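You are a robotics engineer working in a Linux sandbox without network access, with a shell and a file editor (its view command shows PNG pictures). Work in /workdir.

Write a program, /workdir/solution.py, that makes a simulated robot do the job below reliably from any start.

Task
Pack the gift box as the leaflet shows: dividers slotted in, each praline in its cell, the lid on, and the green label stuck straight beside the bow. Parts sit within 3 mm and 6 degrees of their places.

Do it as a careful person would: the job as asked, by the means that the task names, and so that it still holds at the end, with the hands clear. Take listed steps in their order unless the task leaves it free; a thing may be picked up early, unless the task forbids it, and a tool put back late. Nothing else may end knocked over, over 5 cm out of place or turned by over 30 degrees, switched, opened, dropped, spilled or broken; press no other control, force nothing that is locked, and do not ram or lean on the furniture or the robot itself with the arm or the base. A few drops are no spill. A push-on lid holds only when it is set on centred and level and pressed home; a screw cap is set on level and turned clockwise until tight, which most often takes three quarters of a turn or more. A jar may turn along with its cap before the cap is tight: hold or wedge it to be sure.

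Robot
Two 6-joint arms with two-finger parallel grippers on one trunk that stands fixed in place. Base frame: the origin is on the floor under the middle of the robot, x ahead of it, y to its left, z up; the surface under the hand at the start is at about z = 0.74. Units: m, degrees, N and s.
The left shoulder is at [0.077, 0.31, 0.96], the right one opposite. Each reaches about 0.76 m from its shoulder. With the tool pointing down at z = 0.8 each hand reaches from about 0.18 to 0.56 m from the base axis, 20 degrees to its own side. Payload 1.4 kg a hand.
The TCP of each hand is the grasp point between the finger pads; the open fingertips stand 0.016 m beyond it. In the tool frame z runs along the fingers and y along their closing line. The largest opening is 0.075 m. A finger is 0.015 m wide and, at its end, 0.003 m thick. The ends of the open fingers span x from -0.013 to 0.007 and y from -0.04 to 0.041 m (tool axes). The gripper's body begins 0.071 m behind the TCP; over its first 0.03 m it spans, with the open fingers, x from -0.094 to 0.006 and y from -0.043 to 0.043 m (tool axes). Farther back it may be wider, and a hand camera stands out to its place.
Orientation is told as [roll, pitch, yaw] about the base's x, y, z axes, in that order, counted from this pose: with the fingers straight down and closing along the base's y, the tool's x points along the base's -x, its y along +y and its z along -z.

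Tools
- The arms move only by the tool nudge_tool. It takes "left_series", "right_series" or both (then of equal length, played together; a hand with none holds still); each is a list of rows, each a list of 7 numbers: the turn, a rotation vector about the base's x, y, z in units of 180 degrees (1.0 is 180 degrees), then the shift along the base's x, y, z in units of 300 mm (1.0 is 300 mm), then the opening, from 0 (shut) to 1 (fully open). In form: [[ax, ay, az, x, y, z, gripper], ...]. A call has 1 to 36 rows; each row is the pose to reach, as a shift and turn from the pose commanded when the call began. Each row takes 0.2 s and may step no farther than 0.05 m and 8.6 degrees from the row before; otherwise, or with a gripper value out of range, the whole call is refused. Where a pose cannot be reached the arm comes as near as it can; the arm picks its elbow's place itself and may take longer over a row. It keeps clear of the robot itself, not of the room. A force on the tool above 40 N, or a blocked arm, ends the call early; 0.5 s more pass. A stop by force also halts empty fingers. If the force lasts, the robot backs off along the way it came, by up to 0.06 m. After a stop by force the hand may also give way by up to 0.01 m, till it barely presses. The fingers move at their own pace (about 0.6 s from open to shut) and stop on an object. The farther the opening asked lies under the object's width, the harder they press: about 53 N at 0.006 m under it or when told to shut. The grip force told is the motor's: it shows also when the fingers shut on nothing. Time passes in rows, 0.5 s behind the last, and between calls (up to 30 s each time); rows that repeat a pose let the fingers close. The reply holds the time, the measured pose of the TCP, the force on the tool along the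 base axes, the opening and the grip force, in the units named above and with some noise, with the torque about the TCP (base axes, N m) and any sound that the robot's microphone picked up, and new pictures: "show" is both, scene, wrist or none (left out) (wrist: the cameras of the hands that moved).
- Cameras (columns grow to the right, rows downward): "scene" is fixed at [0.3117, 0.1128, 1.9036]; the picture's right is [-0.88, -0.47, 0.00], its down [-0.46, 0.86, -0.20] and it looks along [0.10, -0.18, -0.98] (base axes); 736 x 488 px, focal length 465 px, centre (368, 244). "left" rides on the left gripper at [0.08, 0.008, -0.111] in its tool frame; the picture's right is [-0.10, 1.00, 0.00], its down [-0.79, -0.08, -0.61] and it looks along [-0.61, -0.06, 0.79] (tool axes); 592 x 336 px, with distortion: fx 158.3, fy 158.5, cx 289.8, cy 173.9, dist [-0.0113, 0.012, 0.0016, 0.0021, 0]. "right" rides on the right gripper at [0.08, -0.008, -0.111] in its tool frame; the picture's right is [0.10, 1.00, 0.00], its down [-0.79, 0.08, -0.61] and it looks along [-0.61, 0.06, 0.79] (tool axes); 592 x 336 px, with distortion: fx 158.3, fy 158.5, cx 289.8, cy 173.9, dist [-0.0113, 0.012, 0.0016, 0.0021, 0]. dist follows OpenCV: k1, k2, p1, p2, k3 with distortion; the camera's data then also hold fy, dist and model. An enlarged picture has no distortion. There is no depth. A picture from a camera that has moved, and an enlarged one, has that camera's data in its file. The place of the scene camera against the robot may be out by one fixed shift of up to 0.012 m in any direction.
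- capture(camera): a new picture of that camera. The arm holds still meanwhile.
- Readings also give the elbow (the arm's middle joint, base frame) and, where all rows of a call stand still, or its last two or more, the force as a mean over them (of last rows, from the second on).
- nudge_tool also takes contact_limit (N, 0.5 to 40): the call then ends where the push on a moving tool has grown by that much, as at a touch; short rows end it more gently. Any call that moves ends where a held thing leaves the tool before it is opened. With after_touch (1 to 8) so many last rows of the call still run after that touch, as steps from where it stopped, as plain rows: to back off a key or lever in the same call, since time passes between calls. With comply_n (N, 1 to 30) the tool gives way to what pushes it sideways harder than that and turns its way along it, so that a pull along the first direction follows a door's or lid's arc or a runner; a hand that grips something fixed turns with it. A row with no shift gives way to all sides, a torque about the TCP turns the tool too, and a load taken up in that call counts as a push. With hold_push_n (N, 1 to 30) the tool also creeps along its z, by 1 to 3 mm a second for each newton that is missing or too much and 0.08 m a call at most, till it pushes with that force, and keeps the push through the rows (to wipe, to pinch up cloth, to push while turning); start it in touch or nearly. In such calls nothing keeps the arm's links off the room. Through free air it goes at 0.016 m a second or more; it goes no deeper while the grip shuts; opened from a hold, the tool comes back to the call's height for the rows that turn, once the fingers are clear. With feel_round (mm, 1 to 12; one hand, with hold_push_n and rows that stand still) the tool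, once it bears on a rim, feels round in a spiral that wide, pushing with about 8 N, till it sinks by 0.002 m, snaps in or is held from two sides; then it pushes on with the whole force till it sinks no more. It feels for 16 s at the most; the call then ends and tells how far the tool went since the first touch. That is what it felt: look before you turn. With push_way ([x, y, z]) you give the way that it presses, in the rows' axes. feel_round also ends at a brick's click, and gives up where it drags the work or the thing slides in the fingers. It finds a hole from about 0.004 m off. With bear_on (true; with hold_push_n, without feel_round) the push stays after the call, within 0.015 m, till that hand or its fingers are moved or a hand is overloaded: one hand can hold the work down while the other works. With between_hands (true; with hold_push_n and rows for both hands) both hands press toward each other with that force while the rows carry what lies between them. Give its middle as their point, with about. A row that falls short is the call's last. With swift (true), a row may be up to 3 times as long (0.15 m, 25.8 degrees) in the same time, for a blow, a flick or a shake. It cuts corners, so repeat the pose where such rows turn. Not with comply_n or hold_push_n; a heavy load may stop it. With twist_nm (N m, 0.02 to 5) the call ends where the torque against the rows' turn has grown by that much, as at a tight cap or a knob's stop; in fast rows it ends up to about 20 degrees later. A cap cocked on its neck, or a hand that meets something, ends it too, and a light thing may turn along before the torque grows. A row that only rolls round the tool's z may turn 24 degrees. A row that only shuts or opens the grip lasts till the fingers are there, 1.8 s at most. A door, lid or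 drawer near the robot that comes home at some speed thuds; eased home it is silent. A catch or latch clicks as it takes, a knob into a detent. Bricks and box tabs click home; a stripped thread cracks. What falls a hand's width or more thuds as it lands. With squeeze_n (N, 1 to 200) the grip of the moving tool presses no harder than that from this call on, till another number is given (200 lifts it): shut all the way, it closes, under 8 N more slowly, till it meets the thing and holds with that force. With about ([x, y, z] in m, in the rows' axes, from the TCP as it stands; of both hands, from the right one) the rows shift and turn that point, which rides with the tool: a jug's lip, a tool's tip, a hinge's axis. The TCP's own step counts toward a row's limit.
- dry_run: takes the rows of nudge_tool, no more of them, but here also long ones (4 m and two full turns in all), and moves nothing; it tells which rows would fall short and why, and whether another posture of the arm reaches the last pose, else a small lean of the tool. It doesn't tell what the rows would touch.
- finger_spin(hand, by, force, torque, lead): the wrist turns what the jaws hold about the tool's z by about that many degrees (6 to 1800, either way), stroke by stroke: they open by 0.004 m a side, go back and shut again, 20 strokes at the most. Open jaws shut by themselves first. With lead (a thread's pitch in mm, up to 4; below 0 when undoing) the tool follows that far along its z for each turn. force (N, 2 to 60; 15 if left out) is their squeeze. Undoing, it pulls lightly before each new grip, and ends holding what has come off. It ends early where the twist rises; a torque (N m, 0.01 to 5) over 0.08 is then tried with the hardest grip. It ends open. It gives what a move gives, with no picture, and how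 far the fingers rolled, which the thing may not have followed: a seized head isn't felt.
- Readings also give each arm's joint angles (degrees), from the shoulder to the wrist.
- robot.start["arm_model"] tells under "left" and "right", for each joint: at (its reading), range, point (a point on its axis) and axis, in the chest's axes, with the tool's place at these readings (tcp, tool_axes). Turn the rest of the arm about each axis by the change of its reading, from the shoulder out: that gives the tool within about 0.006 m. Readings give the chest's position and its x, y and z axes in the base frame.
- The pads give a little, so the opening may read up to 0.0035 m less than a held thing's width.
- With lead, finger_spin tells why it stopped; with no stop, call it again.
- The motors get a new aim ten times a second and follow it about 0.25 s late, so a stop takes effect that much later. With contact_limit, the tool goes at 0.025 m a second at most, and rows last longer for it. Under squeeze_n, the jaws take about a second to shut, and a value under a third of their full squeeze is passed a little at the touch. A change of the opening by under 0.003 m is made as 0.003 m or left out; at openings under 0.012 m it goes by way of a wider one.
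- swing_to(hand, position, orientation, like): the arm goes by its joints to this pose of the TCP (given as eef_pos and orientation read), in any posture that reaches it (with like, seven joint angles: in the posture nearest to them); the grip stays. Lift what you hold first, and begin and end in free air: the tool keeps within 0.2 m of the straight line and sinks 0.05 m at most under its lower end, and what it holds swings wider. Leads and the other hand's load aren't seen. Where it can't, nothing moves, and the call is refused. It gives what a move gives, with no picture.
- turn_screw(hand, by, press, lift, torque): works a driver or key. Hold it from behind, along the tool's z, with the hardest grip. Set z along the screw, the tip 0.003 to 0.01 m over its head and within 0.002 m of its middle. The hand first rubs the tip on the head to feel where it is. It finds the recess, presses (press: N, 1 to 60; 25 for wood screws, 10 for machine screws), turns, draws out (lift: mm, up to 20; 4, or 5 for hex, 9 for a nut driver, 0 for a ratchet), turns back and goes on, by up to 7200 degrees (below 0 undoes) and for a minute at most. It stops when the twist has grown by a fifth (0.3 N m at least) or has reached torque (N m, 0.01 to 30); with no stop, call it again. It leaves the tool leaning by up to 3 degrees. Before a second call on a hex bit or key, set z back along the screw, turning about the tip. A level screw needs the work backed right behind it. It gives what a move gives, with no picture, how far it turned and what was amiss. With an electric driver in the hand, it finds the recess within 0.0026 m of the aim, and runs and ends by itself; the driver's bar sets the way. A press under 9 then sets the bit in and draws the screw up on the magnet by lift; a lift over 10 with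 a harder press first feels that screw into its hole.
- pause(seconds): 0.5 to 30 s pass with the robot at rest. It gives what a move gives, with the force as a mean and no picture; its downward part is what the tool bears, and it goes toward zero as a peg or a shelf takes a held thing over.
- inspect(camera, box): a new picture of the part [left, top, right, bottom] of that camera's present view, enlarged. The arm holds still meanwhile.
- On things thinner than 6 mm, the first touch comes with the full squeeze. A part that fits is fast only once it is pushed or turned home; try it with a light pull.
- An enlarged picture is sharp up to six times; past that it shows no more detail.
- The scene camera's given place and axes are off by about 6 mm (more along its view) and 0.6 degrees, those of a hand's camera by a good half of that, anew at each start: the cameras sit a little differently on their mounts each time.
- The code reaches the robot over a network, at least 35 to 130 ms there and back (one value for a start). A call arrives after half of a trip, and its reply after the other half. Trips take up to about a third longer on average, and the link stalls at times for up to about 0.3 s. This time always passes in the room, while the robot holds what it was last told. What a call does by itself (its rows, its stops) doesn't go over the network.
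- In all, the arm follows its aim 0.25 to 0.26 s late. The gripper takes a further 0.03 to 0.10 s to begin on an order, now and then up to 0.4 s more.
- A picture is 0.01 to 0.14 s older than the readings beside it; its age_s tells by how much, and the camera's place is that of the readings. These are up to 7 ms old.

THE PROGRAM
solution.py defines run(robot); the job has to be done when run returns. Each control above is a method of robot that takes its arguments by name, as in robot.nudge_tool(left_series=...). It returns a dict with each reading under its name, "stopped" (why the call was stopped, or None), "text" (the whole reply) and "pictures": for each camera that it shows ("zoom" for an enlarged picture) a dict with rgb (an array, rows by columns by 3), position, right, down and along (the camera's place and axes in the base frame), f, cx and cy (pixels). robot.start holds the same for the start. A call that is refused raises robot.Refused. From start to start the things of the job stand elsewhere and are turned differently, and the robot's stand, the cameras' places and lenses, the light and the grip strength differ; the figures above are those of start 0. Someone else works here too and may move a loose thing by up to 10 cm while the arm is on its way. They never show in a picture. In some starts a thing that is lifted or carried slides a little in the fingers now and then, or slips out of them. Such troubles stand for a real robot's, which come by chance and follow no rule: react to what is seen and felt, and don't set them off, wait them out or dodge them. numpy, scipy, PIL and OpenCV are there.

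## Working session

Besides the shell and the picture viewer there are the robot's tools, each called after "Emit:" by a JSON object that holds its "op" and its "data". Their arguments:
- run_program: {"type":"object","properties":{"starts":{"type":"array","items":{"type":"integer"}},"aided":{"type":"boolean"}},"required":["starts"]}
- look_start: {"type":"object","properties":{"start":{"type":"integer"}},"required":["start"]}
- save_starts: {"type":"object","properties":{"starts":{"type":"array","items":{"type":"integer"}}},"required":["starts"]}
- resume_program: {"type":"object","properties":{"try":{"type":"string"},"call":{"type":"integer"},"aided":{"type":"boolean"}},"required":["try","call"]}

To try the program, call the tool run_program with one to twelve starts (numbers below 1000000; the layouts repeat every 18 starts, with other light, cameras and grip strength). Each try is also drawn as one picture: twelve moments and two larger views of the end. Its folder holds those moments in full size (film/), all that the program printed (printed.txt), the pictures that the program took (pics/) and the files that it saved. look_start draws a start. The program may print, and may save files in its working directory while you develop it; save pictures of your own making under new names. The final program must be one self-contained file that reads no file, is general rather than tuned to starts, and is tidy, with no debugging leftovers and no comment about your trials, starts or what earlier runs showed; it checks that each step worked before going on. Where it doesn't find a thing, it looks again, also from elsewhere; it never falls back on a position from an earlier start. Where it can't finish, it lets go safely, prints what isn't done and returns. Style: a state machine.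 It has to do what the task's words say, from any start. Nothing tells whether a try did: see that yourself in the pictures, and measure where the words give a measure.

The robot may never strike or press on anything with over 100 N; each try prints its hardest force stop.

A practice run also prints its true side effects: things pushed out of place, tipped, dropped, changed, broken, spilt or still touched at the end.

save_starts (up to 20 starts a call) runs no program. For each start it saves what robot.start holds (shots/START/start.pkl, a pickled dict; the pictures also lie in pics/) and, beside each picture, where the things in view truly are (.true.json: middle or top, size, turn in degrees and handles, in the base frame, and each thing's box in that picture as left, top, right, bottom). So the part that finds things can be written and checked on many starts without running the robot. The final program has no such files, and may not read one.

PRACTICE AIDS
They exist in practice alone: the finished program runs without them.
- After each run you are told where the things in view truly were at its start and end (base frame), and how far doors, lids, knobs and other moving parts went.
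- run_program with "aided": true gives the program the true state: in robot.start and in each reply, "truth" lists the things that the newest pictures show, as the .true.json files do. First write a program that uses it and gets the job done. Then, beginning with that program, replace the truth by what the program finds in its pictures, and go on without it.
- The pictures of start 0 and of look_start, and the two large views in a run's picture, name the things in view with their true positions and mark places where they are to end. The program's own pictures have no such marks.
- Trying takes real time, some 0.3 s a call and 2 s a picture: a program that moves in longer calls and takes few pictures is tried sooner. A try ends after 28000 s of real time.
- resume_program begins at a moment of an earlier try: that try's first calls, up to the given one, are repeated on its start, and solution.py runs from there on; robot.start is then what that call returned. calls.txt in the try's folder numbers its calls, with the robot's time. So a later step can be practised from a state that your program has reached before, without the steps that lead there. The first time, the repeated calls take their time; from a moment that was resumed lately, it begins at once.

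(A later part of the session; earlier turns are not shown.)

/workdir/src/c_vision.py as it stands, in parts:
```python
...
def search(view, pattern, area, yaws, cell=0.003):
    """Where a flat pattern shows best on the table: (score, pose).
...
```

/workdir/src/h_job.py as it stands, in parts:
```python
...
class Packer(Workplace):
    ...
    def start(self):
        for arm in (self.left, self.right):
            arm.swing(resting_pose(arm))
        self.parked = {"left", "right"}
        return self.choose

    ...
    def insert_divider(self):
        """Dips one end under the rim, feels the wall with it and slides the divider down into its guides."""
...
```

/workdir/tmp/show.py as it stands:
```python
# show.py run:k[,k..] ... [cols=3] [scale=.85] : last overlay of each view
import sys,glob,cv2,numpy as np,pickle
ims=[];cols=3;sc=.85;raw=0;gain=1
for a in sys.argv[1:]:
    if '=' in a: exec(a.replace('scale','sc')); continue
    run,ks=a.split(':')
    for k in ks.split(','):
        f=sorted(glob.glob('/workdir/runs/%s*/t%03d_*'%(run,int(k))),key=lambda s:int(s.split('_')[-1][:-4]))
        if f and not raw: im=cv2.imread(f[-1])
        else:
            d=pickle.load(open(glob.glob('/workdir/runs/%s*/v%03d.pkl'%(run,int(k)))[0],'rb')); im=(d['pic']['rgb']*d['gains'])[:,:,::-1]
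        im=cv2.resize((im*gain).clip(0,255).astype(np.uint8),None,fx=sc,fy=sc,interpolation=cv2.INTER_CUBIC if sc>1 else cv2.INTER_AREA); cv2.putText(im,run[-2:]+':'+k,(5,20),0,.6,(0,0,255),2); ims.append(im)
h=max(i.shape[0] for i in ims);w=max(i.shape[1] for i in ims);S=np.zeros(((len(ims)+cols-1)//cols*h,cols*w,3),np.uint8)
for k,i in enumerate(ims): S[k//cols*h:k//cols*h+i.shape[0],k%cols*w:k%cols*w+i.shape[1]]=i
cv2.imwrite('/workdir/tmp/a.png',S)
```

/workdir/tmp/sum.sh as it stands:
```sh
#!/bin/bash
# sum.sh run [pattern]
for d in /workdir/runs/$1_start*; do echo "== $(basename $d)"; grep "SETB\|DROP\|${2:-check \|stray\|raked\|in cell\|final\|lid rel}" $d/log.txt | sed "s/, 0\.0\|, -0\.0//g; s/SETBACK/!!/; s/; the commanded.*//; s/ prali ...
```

Emit:
{"op": "run_program", "data": {"starts": [504,505,506,507,508,509,510,511,512,513,514,515], "aided": true}}

```text
start 504: the program ran to its end; ended at 1598 s after 728 calls; force stops 0; side effects: none; picture: runs/060_start504/film.png
truly, at the start (base frame, m): praline box middle [0.352, -0.109, 0.756], turned -53.0 degrees; long divider middle [0.544, -0.491, 0.752], turned -93.0 degrees; short divider middle [0.467, -0.386, 0.752], turned -3.0 degrees; short divider middle [0.464, -0.436, 0.752], turned -3.0 degrees; short divider middle [0.461, -0.486, 0.752], turned -3.0 degrees; short divider middle [0.458, -0.536, 0.752], turned -3.0 degrees; short divider middle [0.455, -0.586, 0.752], turned -3.0 degrees; dark dome praline middle [0.376, 0.103, 0.751], turned 37.0 degrees; dark dome praline middle [0.525, 0.045, 0.756], turned -93.0 degrees; white nut praline middle [0.628, 0.233, 0.754], turned 90.0 degrees; white nut praline middle [0.66, 0.162, 0.754], turned 39.0 degrees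; square milk praline middle [0.435, 0.242, 0.75], turned 81.0 degrees; square milk praline middle [0.324, 0.145, 0.75], turned -130.0 degrees; pink fluted praline middle [0.582, 0.065, 0.756], turned 94.0 degrees; pink fluted praline middle [0.529, -0.089, 0.752], turned -64.0 degrees; green pistachio praline middle [0.642, 0.096, 0.755], turned -93.0 degrees
truly, at the end (base frame, m): praline box middle [0.363, -0.161, 0.756], turned -33.0 degrees; long divider middle [0.363, -0.161, 0.753], turned 147.0 degrees; short divider middle [0.429, -0.203, 0.753], turned 57.0 degrees; short divider middle [0.396, -0.182, 0.753], turned 57.0 degrees; short divider middle [0.363, -0.161, 0.753], turned 58.0 degrees; short divider middle [0.33, -0.139, 0.753], turned 58.0 degrees; short divider middle [0.297, -0.118, 0.752], turned 57.0 degrees; dark dome praline middle [0.433, -0.228, 0.756], turned 18.0 degrees; dark dome praline middle [0.292, -0.091, 0.755], turned -140.0 degrees; white nut praline middle [0.402, -0.209, 0.754], turned 58.0 degrees; white nut praline middle [0.325, -0.114, 0.754], turned 37.0 degrees; square milk praline middle [0.357, -0.134, 0.755], turned -33.0 degrees; square milk praline middle [0.369, -0.188, 0.755], turned 147.0 degrees; pink fluted praline middle [0.391, -0.154, 0.756], turned 32.0 degrees; pink fluted praline middle [0.336, -0.166, 0.755], turned -35.0 degrees; green pistachio praline middle [0.302, -0.145, 0.755], turned -153.0 degrees
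The gift box is packed.

start 505: the program ran to its end; ended at 1667 s after 751 calls; force stops 0; side effects: none; picture: runs/060_start505/film.png
truly, at the start (base frame, m): praline box middle [0.471, -0.16, 0.756], turned -101.0 degrees; long divider middle [0.596, -0.452, 0.752], turned -70.0 degrees; short divider middle [0.484, -0.386, 0.752], turned 20.0 degrees; short divider middle [0.501, -0.433, 0.752], turned 20.0 degrees; short divider middle [0.517, -0.48, 0.752], turned 20.0 degrees; short divider middle [0.534, -0.527, 0.752], turned 20.0 degrees; short divider middle [0.551, -0.574, 0.752], turned 20.0 degrees; dark dome praline middle [0.472, 0.08, 0.756], turned -135.0 degrees; dark dome praline middle [0.29, -0.074, 0.751], turned 72.0 degrees; white nut praline middle [0.61, 0.2, 0.754], turned -92.0 degrees; white nut praline middle [0.613, 0.155, 0.754], turned 115.0 degrees; square milk praline middle [0.326, 0.325, 0.75], turned -8.0 degrees; square milk praline middle [0.379, 0.106, 0.75], turned -80.0 degrees; pink fluted praline middle [0.549, 0.088, 0.756], turned -92.0 degrees; pink fluted praline middle [0.554, 0.017, 0.756], turned -124.0 degrees; green pistachio praline middle [0.606, 0.086, 0.755], turned -92.0 degrees
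truly, at the end (base frame, m): praline box middle [0.349, -0.206, 0.756], turned 159.0 degrees; long divider middle [0.349, -0.206, 0.753], turned -21.0 degrees; short divider middle [0.422, -0.234, 0.753], turned 69.0 degrees; short divider middle [0.386, -0.22, 0.753], turned 69.0 degrees; short divider middle [0.349, -0.206, 0.753], turned 69.0 degrees; short divider middle [0.312, -0.191, 0.753], turned 69.0 degrees; short divider middle [0.277, -0.177, 0.752], turned 69.0 degrees; dark dome praline middle [0.266, -0.153, 0.755], turned -143.0 degrees; dark dome praline middle [0.432, -0.258, 0.756], turned 81.0 degrees; white nut praline middle [0.396, -0.245, 0.754], turned -83.0 degrees; white nut praline middle [0.303, -0.165, 0.753], turned 96.0 degrees; square milk praline middle [0.36, -0.232, 0.755], turned -21.0 degrees; square milk praline middle [0.339, -0.18, 0.755], turned 160.0 degrees; pink fluted praline middle [0.324, -0.217, 0.755], turned -97.0 degrees; pink fluted praline middle [0.375, -0.195, 0.756], turned -131.0 degrees; green pistachio praline middle [0.287, -0.203, 0.755], turned -142.0 degrees
The gift box is packed.

start 506: the program ran to its end; ended at 1844 s after 827 calls; force stops 0; side effects: none; picture: runs/060_start506/film.png
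truly, at the start (base frame, m): praline box middle [0.491, -0.157, 0.756], turned -99.0 degrees; long divider middle [0.539, -0.466, 0.752], turned -107.0 degrees; short divider middle [0.489, -0.346, 0.752], turned -17.0 degrees; short divider middle [0.474, -0.394, 0.752], turned -17.0 degrees; short divider middle [0.46, -0.441, 0.752], turned -17.0 degrees; short divider middle [0.445, -0.489, 0.752], turned -17.0 degrees; short divider middle [0.43, -0.537, 0.752], turned -17.0 degrees; dark dome praline middle [0.434, 0.109, 0.751], turned 94.0 degrees; dark dome praline middle [0.526, 0.072, 0.756], turned 143.0 degrees; white nut praline middle [0.721, 0.277, 0.749], turned 19.0 degrees; white nut praline middle [0.768, 0.198, 0.749], turned 100.0 degrees; square milk praline middle [0.635, 0.284, 0.75], turned 56.0 degrees; square milk praline middle [0.549, 0.162, 0.755], turned -99.0 degrees; pink fluted praline middle [0.577, 0.103, 0.756], turned -123.0 degrees; pink fluted praline middle [0.595, 0.044, 0.756], turned -90.0 degrees; green pistachio praline middle [0.652, 0.102, 0.755], turned -90.0 degrees
truly, at the end (base frame, m): praline box middle [0.369, -0.155, 0.756], turned 148.0 degrees; long divider middle [0.37, -0.154, 0.753], turned 148.0 degrees; short divider middle [0.436, -0.195, 0.753], turned 58.0 degrees; short divider middle [0.403, -0.175, 0.753], turned 58.0 degrees; short divider middle [0.37, -0.155, 0.753], turned 59.0 degrees; short divider middle [0.337, -0.134, 0.752], turned 58.0 degrees; short divider middle [0.303, -0.113, 0.752], turned 58.0 degrees; dark dome praline middle [0.442, -0.222, 0.756], turned 76.0 degrees; dark dome praline middle [0.297, -0.087, 0.755], turned 125.0 degrees; white nut praline middle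 [0.408, -0.202, 0.754], turned -13.0 degrees; white nut praline middle [0.33, -0.108, 0.753], turned 38.0 degrees; square milk praline middle [0.363, -0.127, 0.755], turned -32.0 degrees; square milk praline middle [0.376, -0.181, 0.755], turned 149.0 degrees; pink fluted praline middle [0.342, -0.162, 0.755], turned -140.0 degrees; pink fluted praline middle [0.396, -0.149, 0.756], turned -108.0 degrees; green pistachio praline middle [0.31, -0.14, 0.755], turned -152.0 degrees
The gift box is packed.

start 507: the program ran to its end; ended at 928 s after 420 calls; force stops 0; side effects: none; picture: runs/060_start507/film.png
truly, at the start (base frame, m): praline box middle [0.392, -0.178, 0.756], turned -106.0 degrees; long divider middle [0.469, -0.505, 0.752], turned -114.0 degrees; short divider middle [0.433, -0.38, 0.752], turned -24.0 degrees; short divider middle [0.413, -0.425, 0.752], turned -24.0 degrees; short divider middle [0.393, -0.471, 0.752], turned -24.0 degrees; short divider middle [0.373, -0.517, 0.752], turned -24.0 degrees; short divider middle [0.352, -0.563, 0.752], turned -24.0 degrees; dark dome praline middle [0.488, 0.115, 0.756], turned 54.0 degrees; dark dome praline middle [0.478, 0.056, 0.756], turned -87.0 degrees; white nut praline middle [0.602, 0.215, 0.754], turned -90.0 degrees; white nut praline middle [0.665, 0.145, 0.749], turned -52.0 degrees; square milk praline middle [0.488, 0.216, 0.755], turned -90.0 degrees; square milk praline middle [0.488, 0.159, 0.755], turned -90.0 degrees; pink fluted praline middle [0.545, 0.102, 0.756], turned -90.0 degrees; pink fluted praline middle [0.57, 0.031, 0.756], turned -173.0 degrees; green pistachio praline middle [0.64, 0.085, 0.753], turned 68.0 degrees
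truly, at the end (base frame, m): praline box middle [0.356, -0.169, 0.756], turned 159.0 degrees; long divider middle [0.356, -0.169, 0.753], turned 159.0 degrees; short divider middle [0.429, -0.197, 0.753], turned 69.0 degrees; short divider middle [0.392, -0.183, 0.753], turned 69.0 degrees; short divider middle [0.356, -0.169, 0.753], turned 69.0 degrees; short divider middle [0.32, -0.154, 0.753], turned 69.0 degrees; short divider middle [0.293, -0.036, 0.748], turned 70.0 degrees; dark dome praline middle [0.488, 0.115, 0.756], turned 54.0 degrees; dark dome praline middle [0.478, 0.056, 0.756], turned -87.0 degrees; white nut praline middle [0.602, 0.215, 0.754], turned -90.0 degrees; white nut praline middle [0.665, 0.145, 0.749], turned -52.0 degrees; square milk praline middle [0.488, 0.216, 0.755], turned -90.0 degrees; square milk praline middle [0.488, 0.159, 0.755], turned -90.0 degrees; pink fluted praline middle [0.545, 0.102, 0.756], turned -90.0 degrees; pink fluted praline middle [0.57, 0.031, 0.756], turned -173.0 degrees; green pistachio praline middle [0.64, 0.085, 0.753], turned 68.0 degrees
Giving up: a divider stands 4 mm high
Not done: slot in a divider, pack a dark dome praline (2 times), pack a white nut praline (2 times), pack a square milk praline (2 times), pack a pink fluted praline (2 times), pack a green pistachio praline (2 times), pack a red dome praline (2 times), put the lid on, stick the label on

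start 508: the program ran to its end; ended at 1680 s after 776 calls; force stops 0; side effects: none; picture: runs/060_start508/film.png
truly, at the start (base frame, m): praline box middle [0.536, -0.131, 0.756], turned 92.0 degrees; long divider middle [0.512, -0.485, 0.752], turned -114.0 degrees; short divider middle [0.477, -0.36, 0.752], turned -24.0 degrees; short divider middle [0.457, -0.406, 0.752], turned -24.0 degrees; short divider middle [0.436, -0.451, 0.752], turned -24.0 degrees; short divider middle [0.416, -0.497, 0.752], turned -24.0 degrees; short divider middle [0.396, -0.543, 0.752], turned -24.0 degrees; dark dome praline middle [0.415, 0.138, 0.751], turned 0.0 degrees; dark dome praline middle [0.433, -0.02, 0.751], turned -58.0 degrees; white nut praline middle [0.789, 0.172, 0.749], turned -41.0 degrees; white nut praline middle [0.66, 0.181, 0.754], turned 38.0 degrees; square milk praline middle [0.418, 0.275, 0.75], turned 101.0 degrees; square milk praline middle [0.52, 0.194, 0.755], turned -121.0 degrees; pink fluted praline middle [0.595, 0.102, 0.756], turned -90.0 degrees; pink fluted praline middle [0.595, 0.045, 0.756], turned -90.0 degrees; green pistachio praline middle [0.715, 0.138, 0.75], turned -19.0 degrees
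truly, at the end (base frame, m): praline box middle [0.367, -0.164, 0.756], turned -29.0 degrees; long divider middle [0.366, -0.164, 0.753], turned -28.0 degrees; short divider middle [0.436, -0.201, 0.753], turned 61.0 degrees; short divider middle [0.401, -0.183, 0.753], turned 61.0 degrees; short divider middle [0.367, -0.164, 0.753], turned 61.0 degrees; short divider middle [0.332, -0.145, 0.752], turned 61.0 degrees; short divider middle [0.298, -0.127, 0.752], turned 61.0 degrees; dark dome praline middle [0.442, -0.227, 0.756], turned -13.0 degrees; dark dome praline middle [0.291, -0.101, 0.755], turned -42.0 degrees; white nut praline middle [0.324, -0.118, 0.753], turned -99.0 degrees; white nut praline middle [0.408, -0.208, 0.754], turned 10.0 degrees; square milk praline middle [0.375, -0.189, 0.755], turned -29.0 degrees; square milk praline middle [0.36, -0.137, 0.755], turned 151.0 degrees; pink fluted praline middle [0.339, -0.171, 0.755], turned -104.0 degrees; pink fluted praline middle [0.392, -0.156, 0.756], turned -103.0 degrees; green pistachio praline middle [0.426, -0.174, 0.755], turned -90.0 degrees
The gift box is packed.

start 509: the program ran to its end; ended at 1530 s after 715 calls; force stops 0; side effects: none; picture: runs/060_start509/film.png
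truly, at the start (base frame, m): praline box middle [0.384, -0.087, 0.756], turned -54.0 degrees; long divider middle [0.59, -0.403, 0.752], turned -97.0 degrees; short divider middle [0.52, -0.293, 0.752], turned -7.0 degrees; short divider middle [0.514, -0.343, 0.752], turned -7.0 degrees; short divider middle [0.507, -0.392, 0.752], turned -7.0 degrees; short divider middle [0.501, -0.442, 0.752], turned -7.0 degrees; short divider middle [0.495, -0.492, 0.752], turned -7.0 degrees; dark dome praline middle [0.441, 0.136, 0.755], turned -135.0 degrees; dark dome praline middle [0.448, 0.07, 0.756], turned 31.0 degrees; white nut praline middle [0.589, 0.252, 0.754], turned -92.0 degrees; white nut praline middle [0.696, 0.16, 0.749], turned -82.0 degrees; square milk praline middle [0.454, 0.277, 0.755], turned -34.0 degrees; square milk praline middle [0.473, 0.2, 0.755], turned -92.0 degrees; pink fluted praline middle [0.527, 0.14, 0.756], turned -92.0 degrees; pink fluted praline middle [0.533, 0.051, 0.754], turned -13.0 degrees; green pistachio praline middle [0.609, 0.177, 0.755], turned 99.0 degrees
truly, at the end (base frame, m): praline box middle [0.357, -0.141, 0.756], turned -20.0 degrees; long divider middle [0.357, -0.141, 0.753], turned 160.0 degrees; short divider middle [0.431, -0.168, 0.753], turned 70.0 degrees; short divider middle [0.395, -0.154, 0.753], turned 70.0 degrees; short divider middle [0.357, -0.141, 0.753], turned 70.0 degrees; short divider middle [0.321, -0.127, 0.753], turned 70.0 degrees; short divider middle [0.284, -0.114, 0.752], turned 70.0 degrees; dark dome praline middle [0.442, -0.191, 0.756], turned -157.0 degrees; dark dome praline middle [0.273, -0.09, 0.755], turned 26.0 degrees; white nut praline middle [0.405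, -0.178, 0.754], turned -113.0 degrees; white nut praline middle [0.309, -0.103, 0.753], turned -102.0 degrees; square milk praline middle [0.369, -0.167, 0.755], turned -20.0 degrees; square milk praline middle [0.346, -0.116, 0.755], turned 160.0 degrees; pink fluted praline middle [0.331, -0.153, 0.755], turned -114.0 degrees; pink fluted praline middle [0.383, -0.13, 0.756], turned -17.0 degrees; green pistachio praline middle [0.295, -0.139, 0.755], turned 40.0 degrees
The gift box is packed.

start 510: the program ran to its end; ended at 1544 s after 707 calls; force stops 0; side effects: none; picture: runs/060_start510/film.png
truly, at the start (base frame, m): praline box middle [0.467, -0.151, 0.756], turned -87.0 degrees; long divider middle [0.557, -0.431, 0.752], turned -83.0 degrees; short divider middle [0.462, -0.342, 0.752], turned 7.0 degrees; short divider middle [0.468, -0.391, 0.752], turned 7.0 degrees; short divider middle [0.474, -0.441, 0.752], turned 7.0 degrees; short divider middle [0.481, -0.491, 0.752], turned 7.0 degrees; short divider middle [0.487, -0.54, 0.752], turned 7.0 degrees; dark dome praline middle [0.385, 0.026, 0.751], turned 27.0 degrees; dark dome praline middle [0.385, -0.047, 0.751], turned -76.0 degrees; white nut praline middle [0.641, 0.244, 0.752], turned -64.0 degrees; white nut praline middle [0.622, 0.176, 0.754], turned 150.0 degrees; square milk praline middle [0.311, 0.191, 0.75], turned -114.0 degrees; square milk praline middle [0.416, 0.15, 0.75], turned 179.0 degrees; pink fluted praline middle [0.548, 0.113, 0.756], turned -90.0 degrees; pink fluted praline middle [0.565, 0.039, 0.756], turned -68.0 degrees; green pistachio praline middle [0.641, 0.123, 0.753], turned 49.0 degrees
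truly, at the end (base frame, m): praline box middle [0.373, -0.159, 0.756], turned 148.0 degrees; long divider middle [0.373, -0.158, 0.753], turned 148.0 degrees; short divider middle [0.439, -0.2, 0.753], turned 58.0 degrees; short divider middle [0.406, -0.18, 0.753], turned 58.0 degrees; short divider middle [0.373, -0.159, 0.753], turned 58.0 degrees; short divider middle [0.34, -0.138, 0.753], turned 58.0 degrees; short divider middle [0.307, -0.117, 0.752], turned 58.0 degrees; dark dome praline middle [0.445, -0.226, 0.756], turned 25.0 degrees; dark dome praline middle [0.302, -0.091, 0.755], turned -63.0 degrees; white nut praline middle [0.411, -0.207, 0.754], turned -93.0 degrees; white nut praline middle [0.334, -0.112, 0.754], turned 116.0 degrees; square milk praline middle [0.379, -0.185, 0.755], turned 149.0 degrees; square milk praline middle [0.367, -0.132, 0.755], turned 148.0 degrees; pink fluted praline middle [0.346, -0.164, 0.755], turned -106.0 degrees; pink fluted praline middle [0.399, -0.151, 0.756], turned -84.0 degrees; green pistachio praline middle [0.312, -0.145, 0.755], turned 28.0 degrees
The gift box is packed.

start 511: the program ran to its end; ended at 1719 s after 794 calls; force stops 0; side effects: none; picture: runs/060_start511/film.png
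truly, at the start (base frame, m): praline box middle [0.402, -0.07, 0.756], turned -23.0 degrees; long divider middle [0.667, -0.334, 0.752], turned -93.0 degrees; short divider middle [0.588, -0.23, 0.752], turned -3.0 degrees; short divider middle [0.586, -0.28, 0.752], turned -3.0 degrees; short divider middle [0.584, -0.33, 0.752], turned -3.0 degrees; short divider middle [0.581, -0.38, 0.752], turned -3.0 degrees; short divider middle [0.579, -0.43, 0.752], turned -3.0 degrees; dark dome praline middle [0.403, 0.257, 0.751], turned -135.0 degrees; dark dome praline middle [0.305, 0.164, 0.751], turned -17.0 degrees; white nut praline middle [0.684, 0.273, 0.749], turned -1.0 degrees; white nut praline middle [0.63, 0.253, 0.754], turned -4.0 degrees; square milk praline middle [0.416, 0.42, 0.75], turned -163.0 degrees; square milk praline middle [0.497, 0.29, 0.755], turned 1.0 degrees; pink fluted praline middle [0.555, 0.193, 0.756], turned -89.0 degrees; pink fluted praline middle [0.556, 0.136, 0.756], turned -89.0 degrees; green pistachio praline middle [0.645, 0.197, 0.753], turned -46.0 degrees
truly, at the end (base frame, m): praline box middle [0.354, -0.123, 0.756], turned -21.0 degrees; long divider middle [0.354, -0.123, 0.753], turned 159.0 degrees; short divider middle [0.428, -0.15, 0.753], turned 69.0 degrees; short divider middle [0.391, -0.137, 0.753], turned 69.0 degrees; short divider middle [0.354, -0.123, 0.753], turned 69.0 degrees; short divider middle [0.317, -0.108, 0.753], turned 69.0 degrees; short divider middle [0.281, -0.096, 0.752], turned 69.0 degrees; dark dome praline middle [0.27, -0.071, 0.755], turned -157.0 degrees; dark dome praline middle [0.436, -0.174, 0.756], turned -10.0 degrees; white nut praline middle [0.307, -0.083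, 0.753], turned -35.0 degrees; white nut praline middle [0.401, -0.16, 0.754], turned -27.0 degrees; square milk praline middle [0.366, -0.148, 0.755], turned 160.0 degrees; square milk praline middle [0.343, -0.098, 0.755], turned -21.0 degrees; pink fluted praline middle [0.379, -0.112, 0.756], turned -110.0 degrees; pink fluted praline middle [0.328, -0.135, 0.755], turned -95.0 degrees; green pistachio praline middle [0.415, -0.124, 0.755], turned -80.0 degrees
The gift box is packed.

start 512: the program ran to its end; ended at 1594 s after 731 calls; force stops 0; side effects: none; picture: runs/060_start512/film.png
truly, at the start (base frame, m): praline box middle [0.39, -0.141, 0.756], turned 58.0 degrees; long divider middle [0.587, -0.408, 0.752], turned -60.0 degrees; short divider middle [0.464, -0.364, 0.752], turned 30.0 degrees; short divider middle [0.49, -0.407, 0.752], turned 30.0 degrees; short divider middle [0.515, -0.45, 0.752], turned 30.0 degrees; short divider middle [0.54, -0.493, 0.752], turned 30.0 degrees; short divider middle [0.566, -0.536, 0.752], turned 30.0 degrees; dark dome praline middle [0.488, 0.151, 0.756], turned -90.0 degrees; dark dome praline middle [0.478, 0.096, 0.756], turned -87.0 degrees; white nut praline middle [0.666, 0.287, 0.749], turned 34.0 degrees; white nut praline middle [0.72, 0.213, 0.749], turned 92.0 degrees; square milk praline middle [0.466, 0.283, 0.755], turned -40.0 degrees; square milk praline middle [0.41, 0.111, 0.75], turned -170.0 degrees; pink fluted praline middle [0.577, 0.156, 0.756], turned 22.0 degrees; pink fluted praline middle [0.545, 0.094, 0.756], turned -90.0 degrees; green pistachio praline middle [0.692, 0.114, 0.75], turned 154.0 degrees
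truly, at the end (base frame, m): praline box middle [0.37, -0.162, 0.756], turned -30.0 degrees; long divider middle [0.37, -0.162, 0.753], turned -30.0 degrees; short divider middle [0.438, -0.202, 0.753], turned 60.0 degrees; short divider middle [0.404, -0.183, 0.753], turned 60.0 degrees; short divider middle [0.37, -0.163, 0.753], turned 60.0 degrees; short divider middle [0.336, -0.142, 0.753], turned 60.0 degrees; short divider middle [0.303, -0.123, 0.752], turned 60.0 degrees; dark dome praline middle [0.444, -0.227, 0.756], turned -106.0 degrees; dark dome praline middle [0.296, -0.097, 0.755], turned -106.0 degrees; white nut praline middle [0.41, -0.209, 0.754], turned -11.0 degrees; white nut praline middle [0.33, -0.116, 0.754], turned 61.0 degrees; square milk praline middle [0.377, -0.189, 0.755], turned -30.0 degrees; square milk praline middle [0.364, -0.136, 0.755], turned 150.0 degrees; pink fluted praline middle [0.397, -0.155, 0.756], turned -9.0 degrees; pink fluted praline middle [0.344, -0.169, 0.755], turned -106.0 degrees; green pistachio praline middle [0.429, -0.174, 0.755], turned 90.0 degrees
The gift box is packed.

start 513: the program ran to its end; ended at 1554 s after 684 calls; force stops 0; side effects: none; picture: runs/060_start513/film.png
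truly, at the start (base frame, m): praline box middle [0.469, -0.128, 0.756], turned -88.0 degrees; long divider middle [0.526, -0.449, 0.752], turned -100.0 degrees; short divider middle [0.461, -0.337, 0.752], turned -10.0 degrees; short divider middle [0.452, -0.386, 0.752], turned -10.0 degrees; short divider middle [0.444, -0.435, 0.752], turned -10.0 degrees; short divider middle [0.435, -0.484, 0.752], turned -10.0 degrees; short divider middle [0.427, -0.534, 0.752], turned -10.0 degrees; dark dome praline middle [0.397, 0.143, 0.756], turned -69.0 degrees; dark dome praline middle [0.402, 0.064, 0.756], turned 79.0 degrees; white nut praline middle [0.629, 0.145, 0.749], turned 20.0 degrees; white nut praline middle [0.64, 0.223, 0.749], turned 146.0 degrees; square milk praline middle [0.441, 0.232, 0.755], turned 40.0 degrees; square milk praline middle [0.417, 0.186, 0.755], turned -86.0 degrees; pink fluted praline middle [0.477, 0.133, 0.756], turned -86.0 degrees; pink fluted praline middle [0.513, 0.057, 0.756], turned -3.0 degrees; green pistachio praline middle [0.706, 0.194, 0.75], turned 143.0 degrees
truly, at the end (base frame, m): praline box middle [0.373, -0.155, 0.756], turned 151.0 degrees; long divider middle [0.373, -0.154, 0.753], turned 151.0 degrees; short divider middle [0.441, -0.193, 0.753], turned 61.0 degrees; short divider middle [0.407, -0.174, 0.753], turned 61.0 degrees; short divider middle [0.373, -0.155, 0.753], turned 61.0 degrees; short divider middle [0.339, -0.135, 0.753], turned 61.0 degrees; short divider middle [0.305, -0.116, 0.752], turned 61.0 degrees; dark dome praline middle [0.448, -0.219, 0.756], turned -86.0 degrees; dark dome praline middle [0.298, -0.091, 0.755], turned 64.0 degrees; white nut praline middle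 [0.331, -0.11, 0.754], turned -10.0 degrees; white nut praline middle [0.415, -0.2, 0.754], turned 120.0 degrees; square milk praline middle [0.366, -0.128, 0.755], turned -29.0 degrees; square milk praline middle [0.381, -0.181, 0.755], turned 151.0 degrees; pink fluted praline middle [0.345, -0.162, 0.755], turned -101.0 degrees; pink fluted praline middle [0.4, -0.147, 0.756], turned -17.0 degrees; green pistachio praline middle [0.434, -0.166, 0.756], turned 91.0 degrees
The gift box is packed.

start 514: the program ran to its end; ended at 1762 s after 820 calls; force stops 0; side effects: none; picture: runs/060_start514/film.png
truly, at the start (base frame, m): praline box middle [0.357, -0.073, 0.756], turned 38.0 degrees; long divider middle [0.538, -0.41, 0.752], turned -98.0 degrees; short divider middle [0.469, -0.299, 0.752], turned -8.0 degrees; short divider middle [0.462, -0.349, 0.752], turned -8.0 degrees; short divider middle [0.456, -0.398, 0.752], turned -8.0 degrees; short divider middle [0.449, -0.448, 0.752], turned -8.0 degrees; short divider middle [0.442, -0.497, 0.752], turned -8.0 degrees; dark dome praline middle [0.36, 0.11, 0.751], turned -29.0 degrees; dark dome praline middle [0.468, 0.091, 0.755], turned 167.0 degrees; white nut praline middle [0.684, 0.267, 0.749], turned -41.0 degrees; white nut praline middle [0.599, 0.24, 0.754], turned -10.0 degrees; square milk praline middle [0.396, 0.322, 0.75], turned 119.0 degrees; square milk praline middle [0.32, 0.232, 0.75], turned -22.0 degrees; pink fluted praline middle [0.554, 0.144, 0.756], turned -90.0 degrees; pink fluted praline middle [0.555, 0.087, 0.756], turned -90.0 degrees; green pistachio praline middle [0.609, 0.175, 0.755], turned 26.0 degrees
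truly, at the end (base frame, m): praline box middle [0.354, -0.137, 0.756], turned -22.0 degrees; long divider middle [0.353, -0.137, 0.753], turned 158.0 degrees; short divider middle [0.426, -0.167, 0.753], turned 68.0 degrees; short divider middle [0.39, -0.152, 0.753], turned 68.0 degrees; short divider middle [0.354, -0.137, 0.753], turned 68.0 degrees; short divider middle [0.317, -0.123, 0.753], turned 68.0 degrees; short divider middle [0.281, -0.108, 0.752], turned 68.0 degrees; dark dome praline middle [0.435, -0.191, 0.756], turned -49.0 degrees; dark dome praline middle [0.271, -0.083, 0.755], turned 115.0 degrees; white nut praline middle [0.307, -0.096, 0.753], turned -93.0 degrees; white nut praline middle [0.401, -0.178, 0.754], turned -64.0 degrees; square milk praline middle [0.365, -0.163, 0.755], turned -22.0 degrees; square milk praline middle [0.342, -0.112, 0.755], turned -22.0 degrees; pink fluted praline middle [0.327, -0.147, 0.755], turned -127.0 degrees; pink fluted praline middle [0.378, -0.126, 0.756], turned -126.0 degrees; green pistachio praline middle [0.29, -0.135, 0.755], turned -23.0 degrees
The gift box is packed.

start 515: the program ran to its end; ended at 1549 s after 724 calls; force stops 0; side effects: none; picture: runs/060_start515/film.png
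truly, at the start (base frame, m): praline box middle [0.399, -0.184, 0.756], turned -180.0 degrees; long divider middle [0.509, -0.476, 0.752], turned -80.0 degrees; short divider middle [0.411, -0.391, 0.752], turned 10.0 degrees; short divider middle [0.419, -0.44, 0.752], turned 10.0 degrees; short divider middle [0.427, -0.49, 0.752], turned 10.0 degrees; short divider middle [0.436, -0.539, 0.752], turned 10.0 degrees; short divider middle [0.444, -0.588, 0.752], turned 10.0 degrees; dark dome praline middle [0.396, 0.129, 0.751], turned -46.0 degrees; dark dome praline middle [0.41, -0.063, 0.751], turned 126.0 degrees; white nut praline middle [0.661, 0.192, 0.754], turned -108.0 degrees; white nut praline middle [0.644, 0.138, 0.754], turned -108.0 degrees; square milk praline middle [0.324, 0.164, 0.75], turned -145.0 degrees; square milk praline middle [0.383, 0.226, 0.75], turned -33.0 degrees; pink fluted praline middle [0.572, 0.101, 0.756], turned -108.0 degrees; pink fluted praline middle [0.555, 0.037, 0.756], turned -25.0 degrees; green pistachio praline middle [0.627, 0.083, 0.755], turned -108.0 degrees
truly, at the end (base frame, m): praline box middle [0.367, -0.163, 0.756], turned 148.0 degrees; long divider middle [0.367, -0.163, 0.753], turned -32.0 degrees; short divider middle [0.434, -0.204, 0.753], turned 58.0 degrees; short divider middle [0.4, -0.184, 0.753], turned 58.0 degrees; short divider middle [0.367, -0.162, 0.753], turned 58.0 degrees; short divider middle [0.333, -0.142, 0.753], turned 58.0 degrees; short divider middle [0.299, -0.122, 0.752], turned 58.0 degrees; dark dome praline middle [0.439, -0.23, 0.756], turned -62.0 degrees; dark dome praline middle [0.295, -0.095, 0.755], turned 154.0 degrees; white nut praline middle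 [0.406, -0.21, 0.754], turned -140.0 degrees; white nut praline middle [0.327, -0.116, 0.754], turned -148.0 degrees; square milk praline middle [0.374, -0.19, 0.755], turned 149.0 degrees; square milk praline middle [0.362, -0.137, 0.755], turned -31.0 degrees; pink fluted praline middle [0.34, -0.17, 0.755], turned -125.0 degrees; pink fluted praline middle [0.393, -0.155, 0.756], turned -41.0 degrees; green pistachio praline middle [0.306, -0.149, 0.755], turned -152.0 degrees
The gift box is packed.
```

```bash
cd /workdir; python tmp/end.py 060; tmp/sum.sh 060 "final" | cut -c1-120 | grep -v "^\[.*divider stands" | tr '\n' ' ' | fold -w 2000; echo; grep -E "height|swept|entered|shown|SETBACK|STOP" runs/060_start507/log.txt | tail -62 | cut -c1-130
```

```text
060_start504 728 9 pralines worst (2.4, 'dark') turn 0 tilt 0 z 754 756 | dividers 6 worst 0.6 z 0.753
060_start505 751 9 pralines worst (1.9, 'white') turn 1 tilt 0 z 753 756 | dividers 6 worst 1.0 z 0.753
060_start506 827 9 pralines worst (1.5, 'pink') turn 1 tilt 0 z 754 756 | dividers 6 worst 0.6 z 0.753
060_start507 420 9 pralines worst (440.0, 'white') turn 29 tilt 12 z 749 756 | dividers 6 worst 87.2 z 0.753
060_start508 776 9 pralines worst (1.6, 'green') turn 1 tilt 0 z 753 756 | dividers 6 worst 0.8 z 0.753
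060_start509 715 9 pralines worst (1.7, 'dark') turn 0 tilt 0 z 753 756 | dividers 6 worst 1.0 z 0.753
060_start510 707 9 pralines worst (1.8, 'pink') turn 1 tilt 0 z 754 756 | dividers 6 worst 0.7 z 0.753
060_start511 794 9 pralines worst (2.9, 'dark') turn 1 tilt 0 z 753 756 | dividers 6 worst 1.3 z 0.753
060_start512 731 9 pralines worst (1.9, 'green') turn 0 tilt 0 z 754 756 | dividers 6 worst 0.9 z 0.753
060_start513 684 9 pralines worst (1.4, 'pink') turn 0 tilt 0 z 754 756 | dividers 6 worst 0.6 z 0.753
060_start514 820 9 pralines worst (2.6, 'green') turn 1 tilt 0 z 753 756 | dividers 6 worst 0.6 z 0.753
060_start515 724 9 pralines worst (2.0, 'square') turn 1 tilt 0 z 754 756 | dividers 6 worst 1.2 z 0.753
== 060_start504 [413] !! the green pistachio is not where it was [611] !! stopped in row 5 (right hand): the held thing left the tool [725] final 0.99 [0.3, -0.3, -0.3, -0.2, 0.5] == 060_start505 [56] !! the looks at the box do not agree [748] final 0.97 [0.2, -1.7, -0.1, -0.3, 0.1, 1.2] == 060_start506 [545] !! there is no grip on the white nut [559] !! stopped in row 36 (left hand): the held thing left the tool [582] !! the fingers missed the [603] !! the fingers missed the [620] !! the fingers missed the [638] !! the square milk keeps moving [824] final 0.99 [-0.1, -0.4, 0.1, -0.2, -0.2, 0.6] == 060_start507 == 060_start508 [316] !! the white nut is not where it was [468] !! stopped in row 7 (right hand): the held thing left the tool [773] final 0.98 [-0.5, -0.2, -0.3, -0.2, -0.2, 0.5] == 060_start509 [712] final 0.99 [0.7, 0.2, -0.2, -0.2, 1.0] == 060_start510 [393] !! stopped in row 4 (left hand): the held thing left the tool [424] !! the square milk is not where it was [704] final 0.97 [0.1, -0.2, -0.3, -0.2, -0.2, 0.2] == 060_start511 [307] !! the square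 milk is not where it was [791] final 0.98 [0.8, -0.6, 0.5, -0.3, -0.2, 0.6] == 060_start512 [728] final 0.99 [-0.2, 0.3, -0.4, -0.2, -0.1, 0.4] == 060_start513 [681] final 0.99 [0.9, 0.1, 0.2, -0.2, -0.2, 0.4] == 060_start514 [255] !! the square milk is not where it was [264] !! the white nut is not where it was [817] final 0.99 [0.2, -0.2, 0.1, -0.2, -0.3, 0.5] == 060_start515 [59] !! the rack is not where it was [430] !! the square milk is not where it was [721] final 0.98 [1.0, -1.1, 0.6, -0.3, -0.1, 0.6] 
[201] swept [-0.1, 1.1, 5.2, -0.0, 0.2, -0.0] [-0.4, -0.1, 0.4]
[202] height [1.1, 0.1, 4.9, -0.1, -0.1, -0.0] [-1.3, -0.1, 0.4]
[203] height [1.2, 0.1, 1.2, -0.2, 0.0, 0.1] [-1.2, 1.1, 3.1]
[217] shown 0.82 0.83 [1.5, 0.0, -1.1, -0.0, -0.2, -0.1] [-0.6, 1.7, 0.5, 0.0, -1.7, 0.0]
[231] entered [4.2, -0.7, 25.3, -0.3, -0.2, -0.0] -1.0 -1.0
[232] swept [3.0, -2.0, 21.6, -0.1, 0.1, 0.1] [-2.0, -1.7, 13.1]
[233] height [2.6, -0.9, 19.7, -0.2, 0.4, -0.0] [-0.7, -0.8, 14.1]
[233] SETBACK a divider stands 20 mm high
[240] shown 0.69 0.82 [-2.2, -0.1, 3.0, 0.0, 13.0, 0.3] [-1.1, -0.1, 0.5, 0.0, -1.7, -0.0]
[249] entered [0.9, 0.5, 18.5, -0.0, -0.1, 0.1] -1.0 -1.0
[250] swept [-1.3, 1.5, 5.5, 0.2, 0.4, -0.1] [-0.6, -0.6, -0.6]
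[251] height [-1.3, 1.4, 5.6, 0.3, 0.7, -0.0] [-0.2, -0.2, 0.6]
[252] height [-0.8, 0.9, 4.6, 0.2, 0.5, -0.1] [0.5, 1.5, 6.3]
[252] SETBACK a divider stands 5 mm high
[259] shown 0.73 0.84 [0.1, 0.1, 0.0, 0.0, -0.4, -0.2] [-1.3, -0.2, 1.1, -0.0, -1.7, 0.0]
[270] entered [0.6, 1.1, 18.9, -0.1, 0.1, 0.1] -1.0 -1.0
[271] swept [-1.0, 0.7, 6.3, 0.3, 0.0, 0.2] [0.5, -0.5, 0.3]
[272] height [-0.6, 1.4, 5.1, 0.1, 0.2, 0.1] [1.5, 1.0, 1.6]
[273] height [-0.2, 1.5, 4.6, 0.1, 0.3, 0.1] [0.1, 0.6, 4.5]
[273] SETBACK a divider stands 5 mm high
[280] shown 0.79 0.85 [-0.0, 0.0, -0.1, -0.0, 0.3, -0.2] [-2.4, -0.3, 0.9, 0.0, -1.9, 0.0]
[289] entered [1.7, 0.7, 17.9, -0.2, -0.4, 0.2] -1.0 -1.0
[290] swept [0.4, 1.0, 8.0, 0.2, -0.1, 0.2] [-1.7, -1.6, 0.5]
[291] height [0.8, 1.5, 5.4, 0.1, 0.2, -0.1] [0.3, 1.4, 1.3]
[292] height [0.9, 1.1, 4.9, 0.1, 0.2, -0.1] [-1.0, -0.7, 5.0]
[292] SETBACK a divider stands 5 mm high
[299] shown 0.78 0.84 [-0.1, 0.0, 0.0, 0.0, 0.1, 0.0] [-1.8, -0.3, 0.9, 0.0, -1.9, -0.0]
[309] entered [1.2, 0.4, 19.3, -0.3, -0.2, 0.0] -1.0 -1.0
[310] swept [0.3, 1.0, 5.8, 0.3, 0.3, 0.1] [0.0, -0.2, -0.6]
[311] height [0.7, 1.3, 5.7, 0.3, 0.3, 0.1] [-0.6, -0.4, -0.1]
[312] height [0.4, 0.8, 4.7, 0.2, 0.3, 0.1] [-1.9, -1.1, 5.8]
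[312] SETBACK a divider stands 5 mm high
[319] shown 0.79 0.83 [0.1, 0.1, 0.1, 0.1, -0.3, -0.2] [-2.8, -0.2, 0.5, -0.0, -1.8, 0.0]
[327] entered [0.8, 0.3, 18.8, 0.2, -0.1, -0.2] -1.0 -1.0
[328] swept [-0.6, 1.4, 7.0, 0.0, 0.1, 0.2] [0.3, -1.6, -0.2]
[329] height [1.7, -0.3, 5.7, 0.0, -0.1, -0.0] [0.2, -0.4, 1.6]
[330] height [0.4, -0.4, 4.7, 0.0, 0.0, -0.0] [-0.3, 0.2, 5.3]
[330] SETBACK a divider stands 5 mm high
[337] shown 0.79 0.83 [-0.0, 0.1, -0.1, -0.0, 0.2, -0.3] [-2.0, -0.1, 0.6, 0.0, -1.9, 0.0]
[351] entered [0.1, 1.3, 19.5, 0.2, 0.1, 0.1] -1.0 -1.0
[352] swept [-0.7, -0.1, 8.2, 0.2, 0.2, -0.0] [-0.3, -0.4, -1.0]
[353] height [0.3, 0.6, 5.8, 0.1, 0.2, -0.2] [-0.4, -1.1, 0.2]
[354] height [0.2, 0.7, 4.8, 0.1, 0.2, -0.1] [-0.3, -0.3, 5.1]
[354] SETBACK a divider stands 5 mm high
[361] shown 0.77 0.83 [0.0, 0.0, -0.1, -0.0, -0.3, -0.0] [-0.3, 0.4, 1.3, 0.0, -2.0, 0.0]
[371] entered [1.3, 1.2, 17.8, -0.0, -0.1, -0.1] -1.0 -1.0
[372] swept [-0.7, -0.5, 7.2, 0.1, -0.2, 0.0] [-0.8, -0.7, 0.0]
[373] height [-0.0, 0.4, 5.2, 0.1, -0.0, 0.2] [-0.7, -1.0, 0.0]
[374] height [0.5, 0.3, 5.0, 0.3, 0.3, 0.2] [0.1, -0.1, 5.3]
[374] SETBACK a divider stands 5 mm high
[381] shown 0.79 0.83 [-0.0, 0.0, 0.0, -0.0, 0.1, -0.1] [-0.1, -0.1, 1.0, 0.0, -2.1, 0.0]
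[392] entered [-0.1, 1.1, 18.5, 0.1, 0.2, 0.0] -1.0 -1.0
[393] swept [-2.0, 0.8, 6.6, 0.1, 0.4, 0.1] [-0.2, -1.2, -0.5]
[394] height [0.3, 0.0, 6.1, 0.1, 0.2, -0.1] [-1.3, 0.5, 0.3]
[395] height [-0.0, 0.8, 5.1, -0.0, 0.4, 0.0] [0.2, 0.7, 4.0]
[395] SETBACK a divider stands 5 mm high
[402] shown 0.79 0.84 [0.0, 0.0, -0.0, -0.0, 0.0, -0.2] [-0.7, -0.3, 1.1, 0.0, -2.0, 0.0]
[412] entered [1.2, 0.6, 19.6, -0.0, -0.0, -0.0] -1.0 -1.0
[413] swept [0.2, 0.1, 7.5, -0.0, -0.0, 0.1] [0.0, -0.9, -0.1]
[414] height [0.4, 0.2, 5.2, 0.1, 0.1, -0.1] [-0.9, -0.7, 0.5]
[415] height [1.2, 0.2, 4.4, -0.0, -0.0, 0.2] [-0.9, -0.6, 4.2]
[415] SETBACK a divider stands 4 mm high
```

```bash
cd /workdir && grep -E "^\[(20[4-9]|21[0-9]|22[0-9]|23[0-3])\]" runs/060_start507/log.txt | cut -c1-150; ls runs/060_start507 | grep -E "^v2[1-5]" | tr '\n' ' '; python tmp/show.py cols=3 scale=1.0 gain=1.3 060_start507:217,240,259
```

```text
[204] opened 0.0012 0.0084
[205] STATE choose 465.1 508
[205] STATE take_divider 465.1 508
[205] divider 0.0
[207] measure rack 0.85 [416.2, -484.6, 738.4, -0.2, 1.9, -23.6]
[208]   settle [-0.53 -0.07  0.26] [-0.07 -0.01 -0.22]
[209]   settle [ 0.78 -1.23 -2.27] [-0.07 -0.01 -0.12]
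[210]   settle [-1.23  0.57 -1.71] [0.4  0.55 0.07]
[211]   settle [-1.02  0.16 -1.39] [ 0.23  0.41 -0.23]
[212]   settle [-1.21 -0.55 -0.6 ] [0.32 0.37 0.17]
[213] pinch 0.0012
[214] STATE show_divider 480.5 519
[217] shown 0.82 0.83 [1.5, 0.0, -1.1, -0.0, -0.2, -0.1] [-0.6, 1.7, 0.5, 0.0, -1.7, 0.0]
[217] STATE insert_divider 490.9 528
[220] measure box 0.89 [361.3, -158.5, 740.3, 1.1, -0.7, 150.3]
[220]   settle [-1.73  2.18 -6.77] [ 0.2  -0.05  0.2 ]
[221]   settle [ 0.22 -1.66  1.07] [ 0.22 -0.19  0.39]
[222]   settle [ 0.92 -0.75  1.47] [ 0.35 -0.37  0.19]
[223]   settle [-1.76 -1.2  -2.69] [-0.19  0.29  0.11]
[224]   settle [0.82 1.06 1.69] [ 0.62 -0.52 -0.31]
[225]   settle [1.12 0.46 1.67] [ 0.39 -0.51 -0.22]
[227] measure box 0.86 [360.1, -161.5, 740.3, 0.9, -0.3, 151.8]
[227]   settle [-0.97  1.82 -6.24] [-1.9   0.66  1.83]
[228]   settle [-1.22  0.38 -6.45] [-0.04  0.29  0.44]
[229]   settle [-1.42  0.47 -6.46] [0.01 0.37 0.04]
[230]   settle [-1.52  0.37 -6.46] [0.01 0.37 0.04]
[231] entered [4.2, -0.7, 25.3, -0.3, -0.2, -0.0] -1.0 -1.0
[232] swept [3.0, -2.0, 21.6, -0.1, 0.1, 0.1] [-2.0, -1.7, 13.1]
[233] height [2.6, -0.9, 19.7, -0.2, 0.4, -0.0] [-0.7, -0.8, 14.1]
[233] SETBACK a divider stands 20 mm high
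[233] STATE recover 526.0 567
v217.pkl v220.pkl v227.pkl v240.pkl v243.pkl v247.pkl v259.pkl 
```

View /workdir/tmp/a.png

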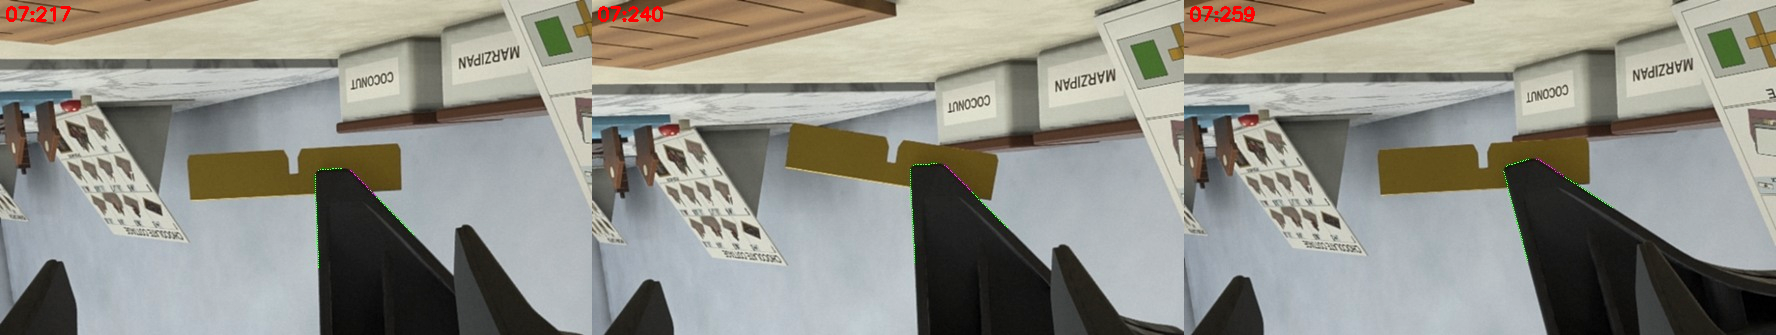

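```bash
cd /workdir && python - <<'EOF'
import glob,re,numpy as np
rows=[]
for d in sorted(glob.glob('runs/0[346]*_start*')):
    if int(d[5:8])<35: continue
    try: log=open(d+'/log.txt').read()
    except: continue
    for m in re.finditer(r'STATE insert_divider(.*?)STATE (\w+)',log,re.S):
        b=m[1]; e=re.search(r'entered (\[.*?\])',b)
        if not e: continue
        pre=b[:e.start()]; long=len(re.findall('measure box',pre))>=3 and False
        s=re.search(r'settle \[(.*?)\]',pre[pre.rindex('measure box'):]); 
        sw=re.search(r'swept (\[.*?\])',b); h=re.findall(r'height (\[.*?\])',b)
        rows.append((d[5:],m[2],eval(e[1])[:3],float(s[1].split()[2]),eval(sw[1])[:3] if sw else None,[eval(x)[2] for x in h]))
ok=[r for r in rows if r[1]=='choose']
print(len(rows),len(ok))
for name,v in (('entered z',[r[2][2] for r in ok]),('first settle dz',[r[3] for r in ok]),('swept z',[r[4][2] for r in ok]),('x',[abs(r[2][0]) for r in ok])): print(name,np.percentile(v,[0,1,10,50,90,99,100]).round(1))
for r in rows:
    if r[1]!='choose' and '507' not in r[0]: print(r)
EOF
```

```text
336 317
entered z [17.5 17.7 18.1 18.9 19.7 20.3 21.3]
first settle dz [-5.  -4.5 -3.2 -2.  -0.7  0.4  0.8]
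swept z [ 4.2  4.5  5.9  6.9  8.2  9.1 12.4]
x [0.  0.  0.2 0.8 1.7 4.6 5.6]
('035_start105', 'recover', [0.2, 2.6, 19.4], -3.37, [0.9, -0.3, 15.5], [14.7])
('035_start95', 'recover', [4.6, 1.2, 19.4], -3.05, [5.4, 2.2, 12.0], [11.6])
('035_start95', 'recover', [1.1, -2.0, 19.2], -4.13, [0.2, -1.2, 15.9], [15.3])
('035_start96', 'recover', [-0.1, 0.6, 20.3], -5.01, [0.1, 1.2, 14.8], [14.7])
('039_start123', 'recover', [1.7, 1.1, 18.2], -3.8, [1.5, -0.1, 12.1], [8.9])
('048_start167', 'recover', [0.9, -1.3, 18.9], -1.68, [1.3, -1.1, 9.3], [8.4])
('048_start172', 'recover', [1.0, 1.0, 19.7], -2.9, [0.9, -0.7, 7.4], [5.4, 4.5])
('048_start176', 'recover', [1.7, -0.4, 18.5], -0.43, [1.3, -0.6, 17.2], [16.9])
```

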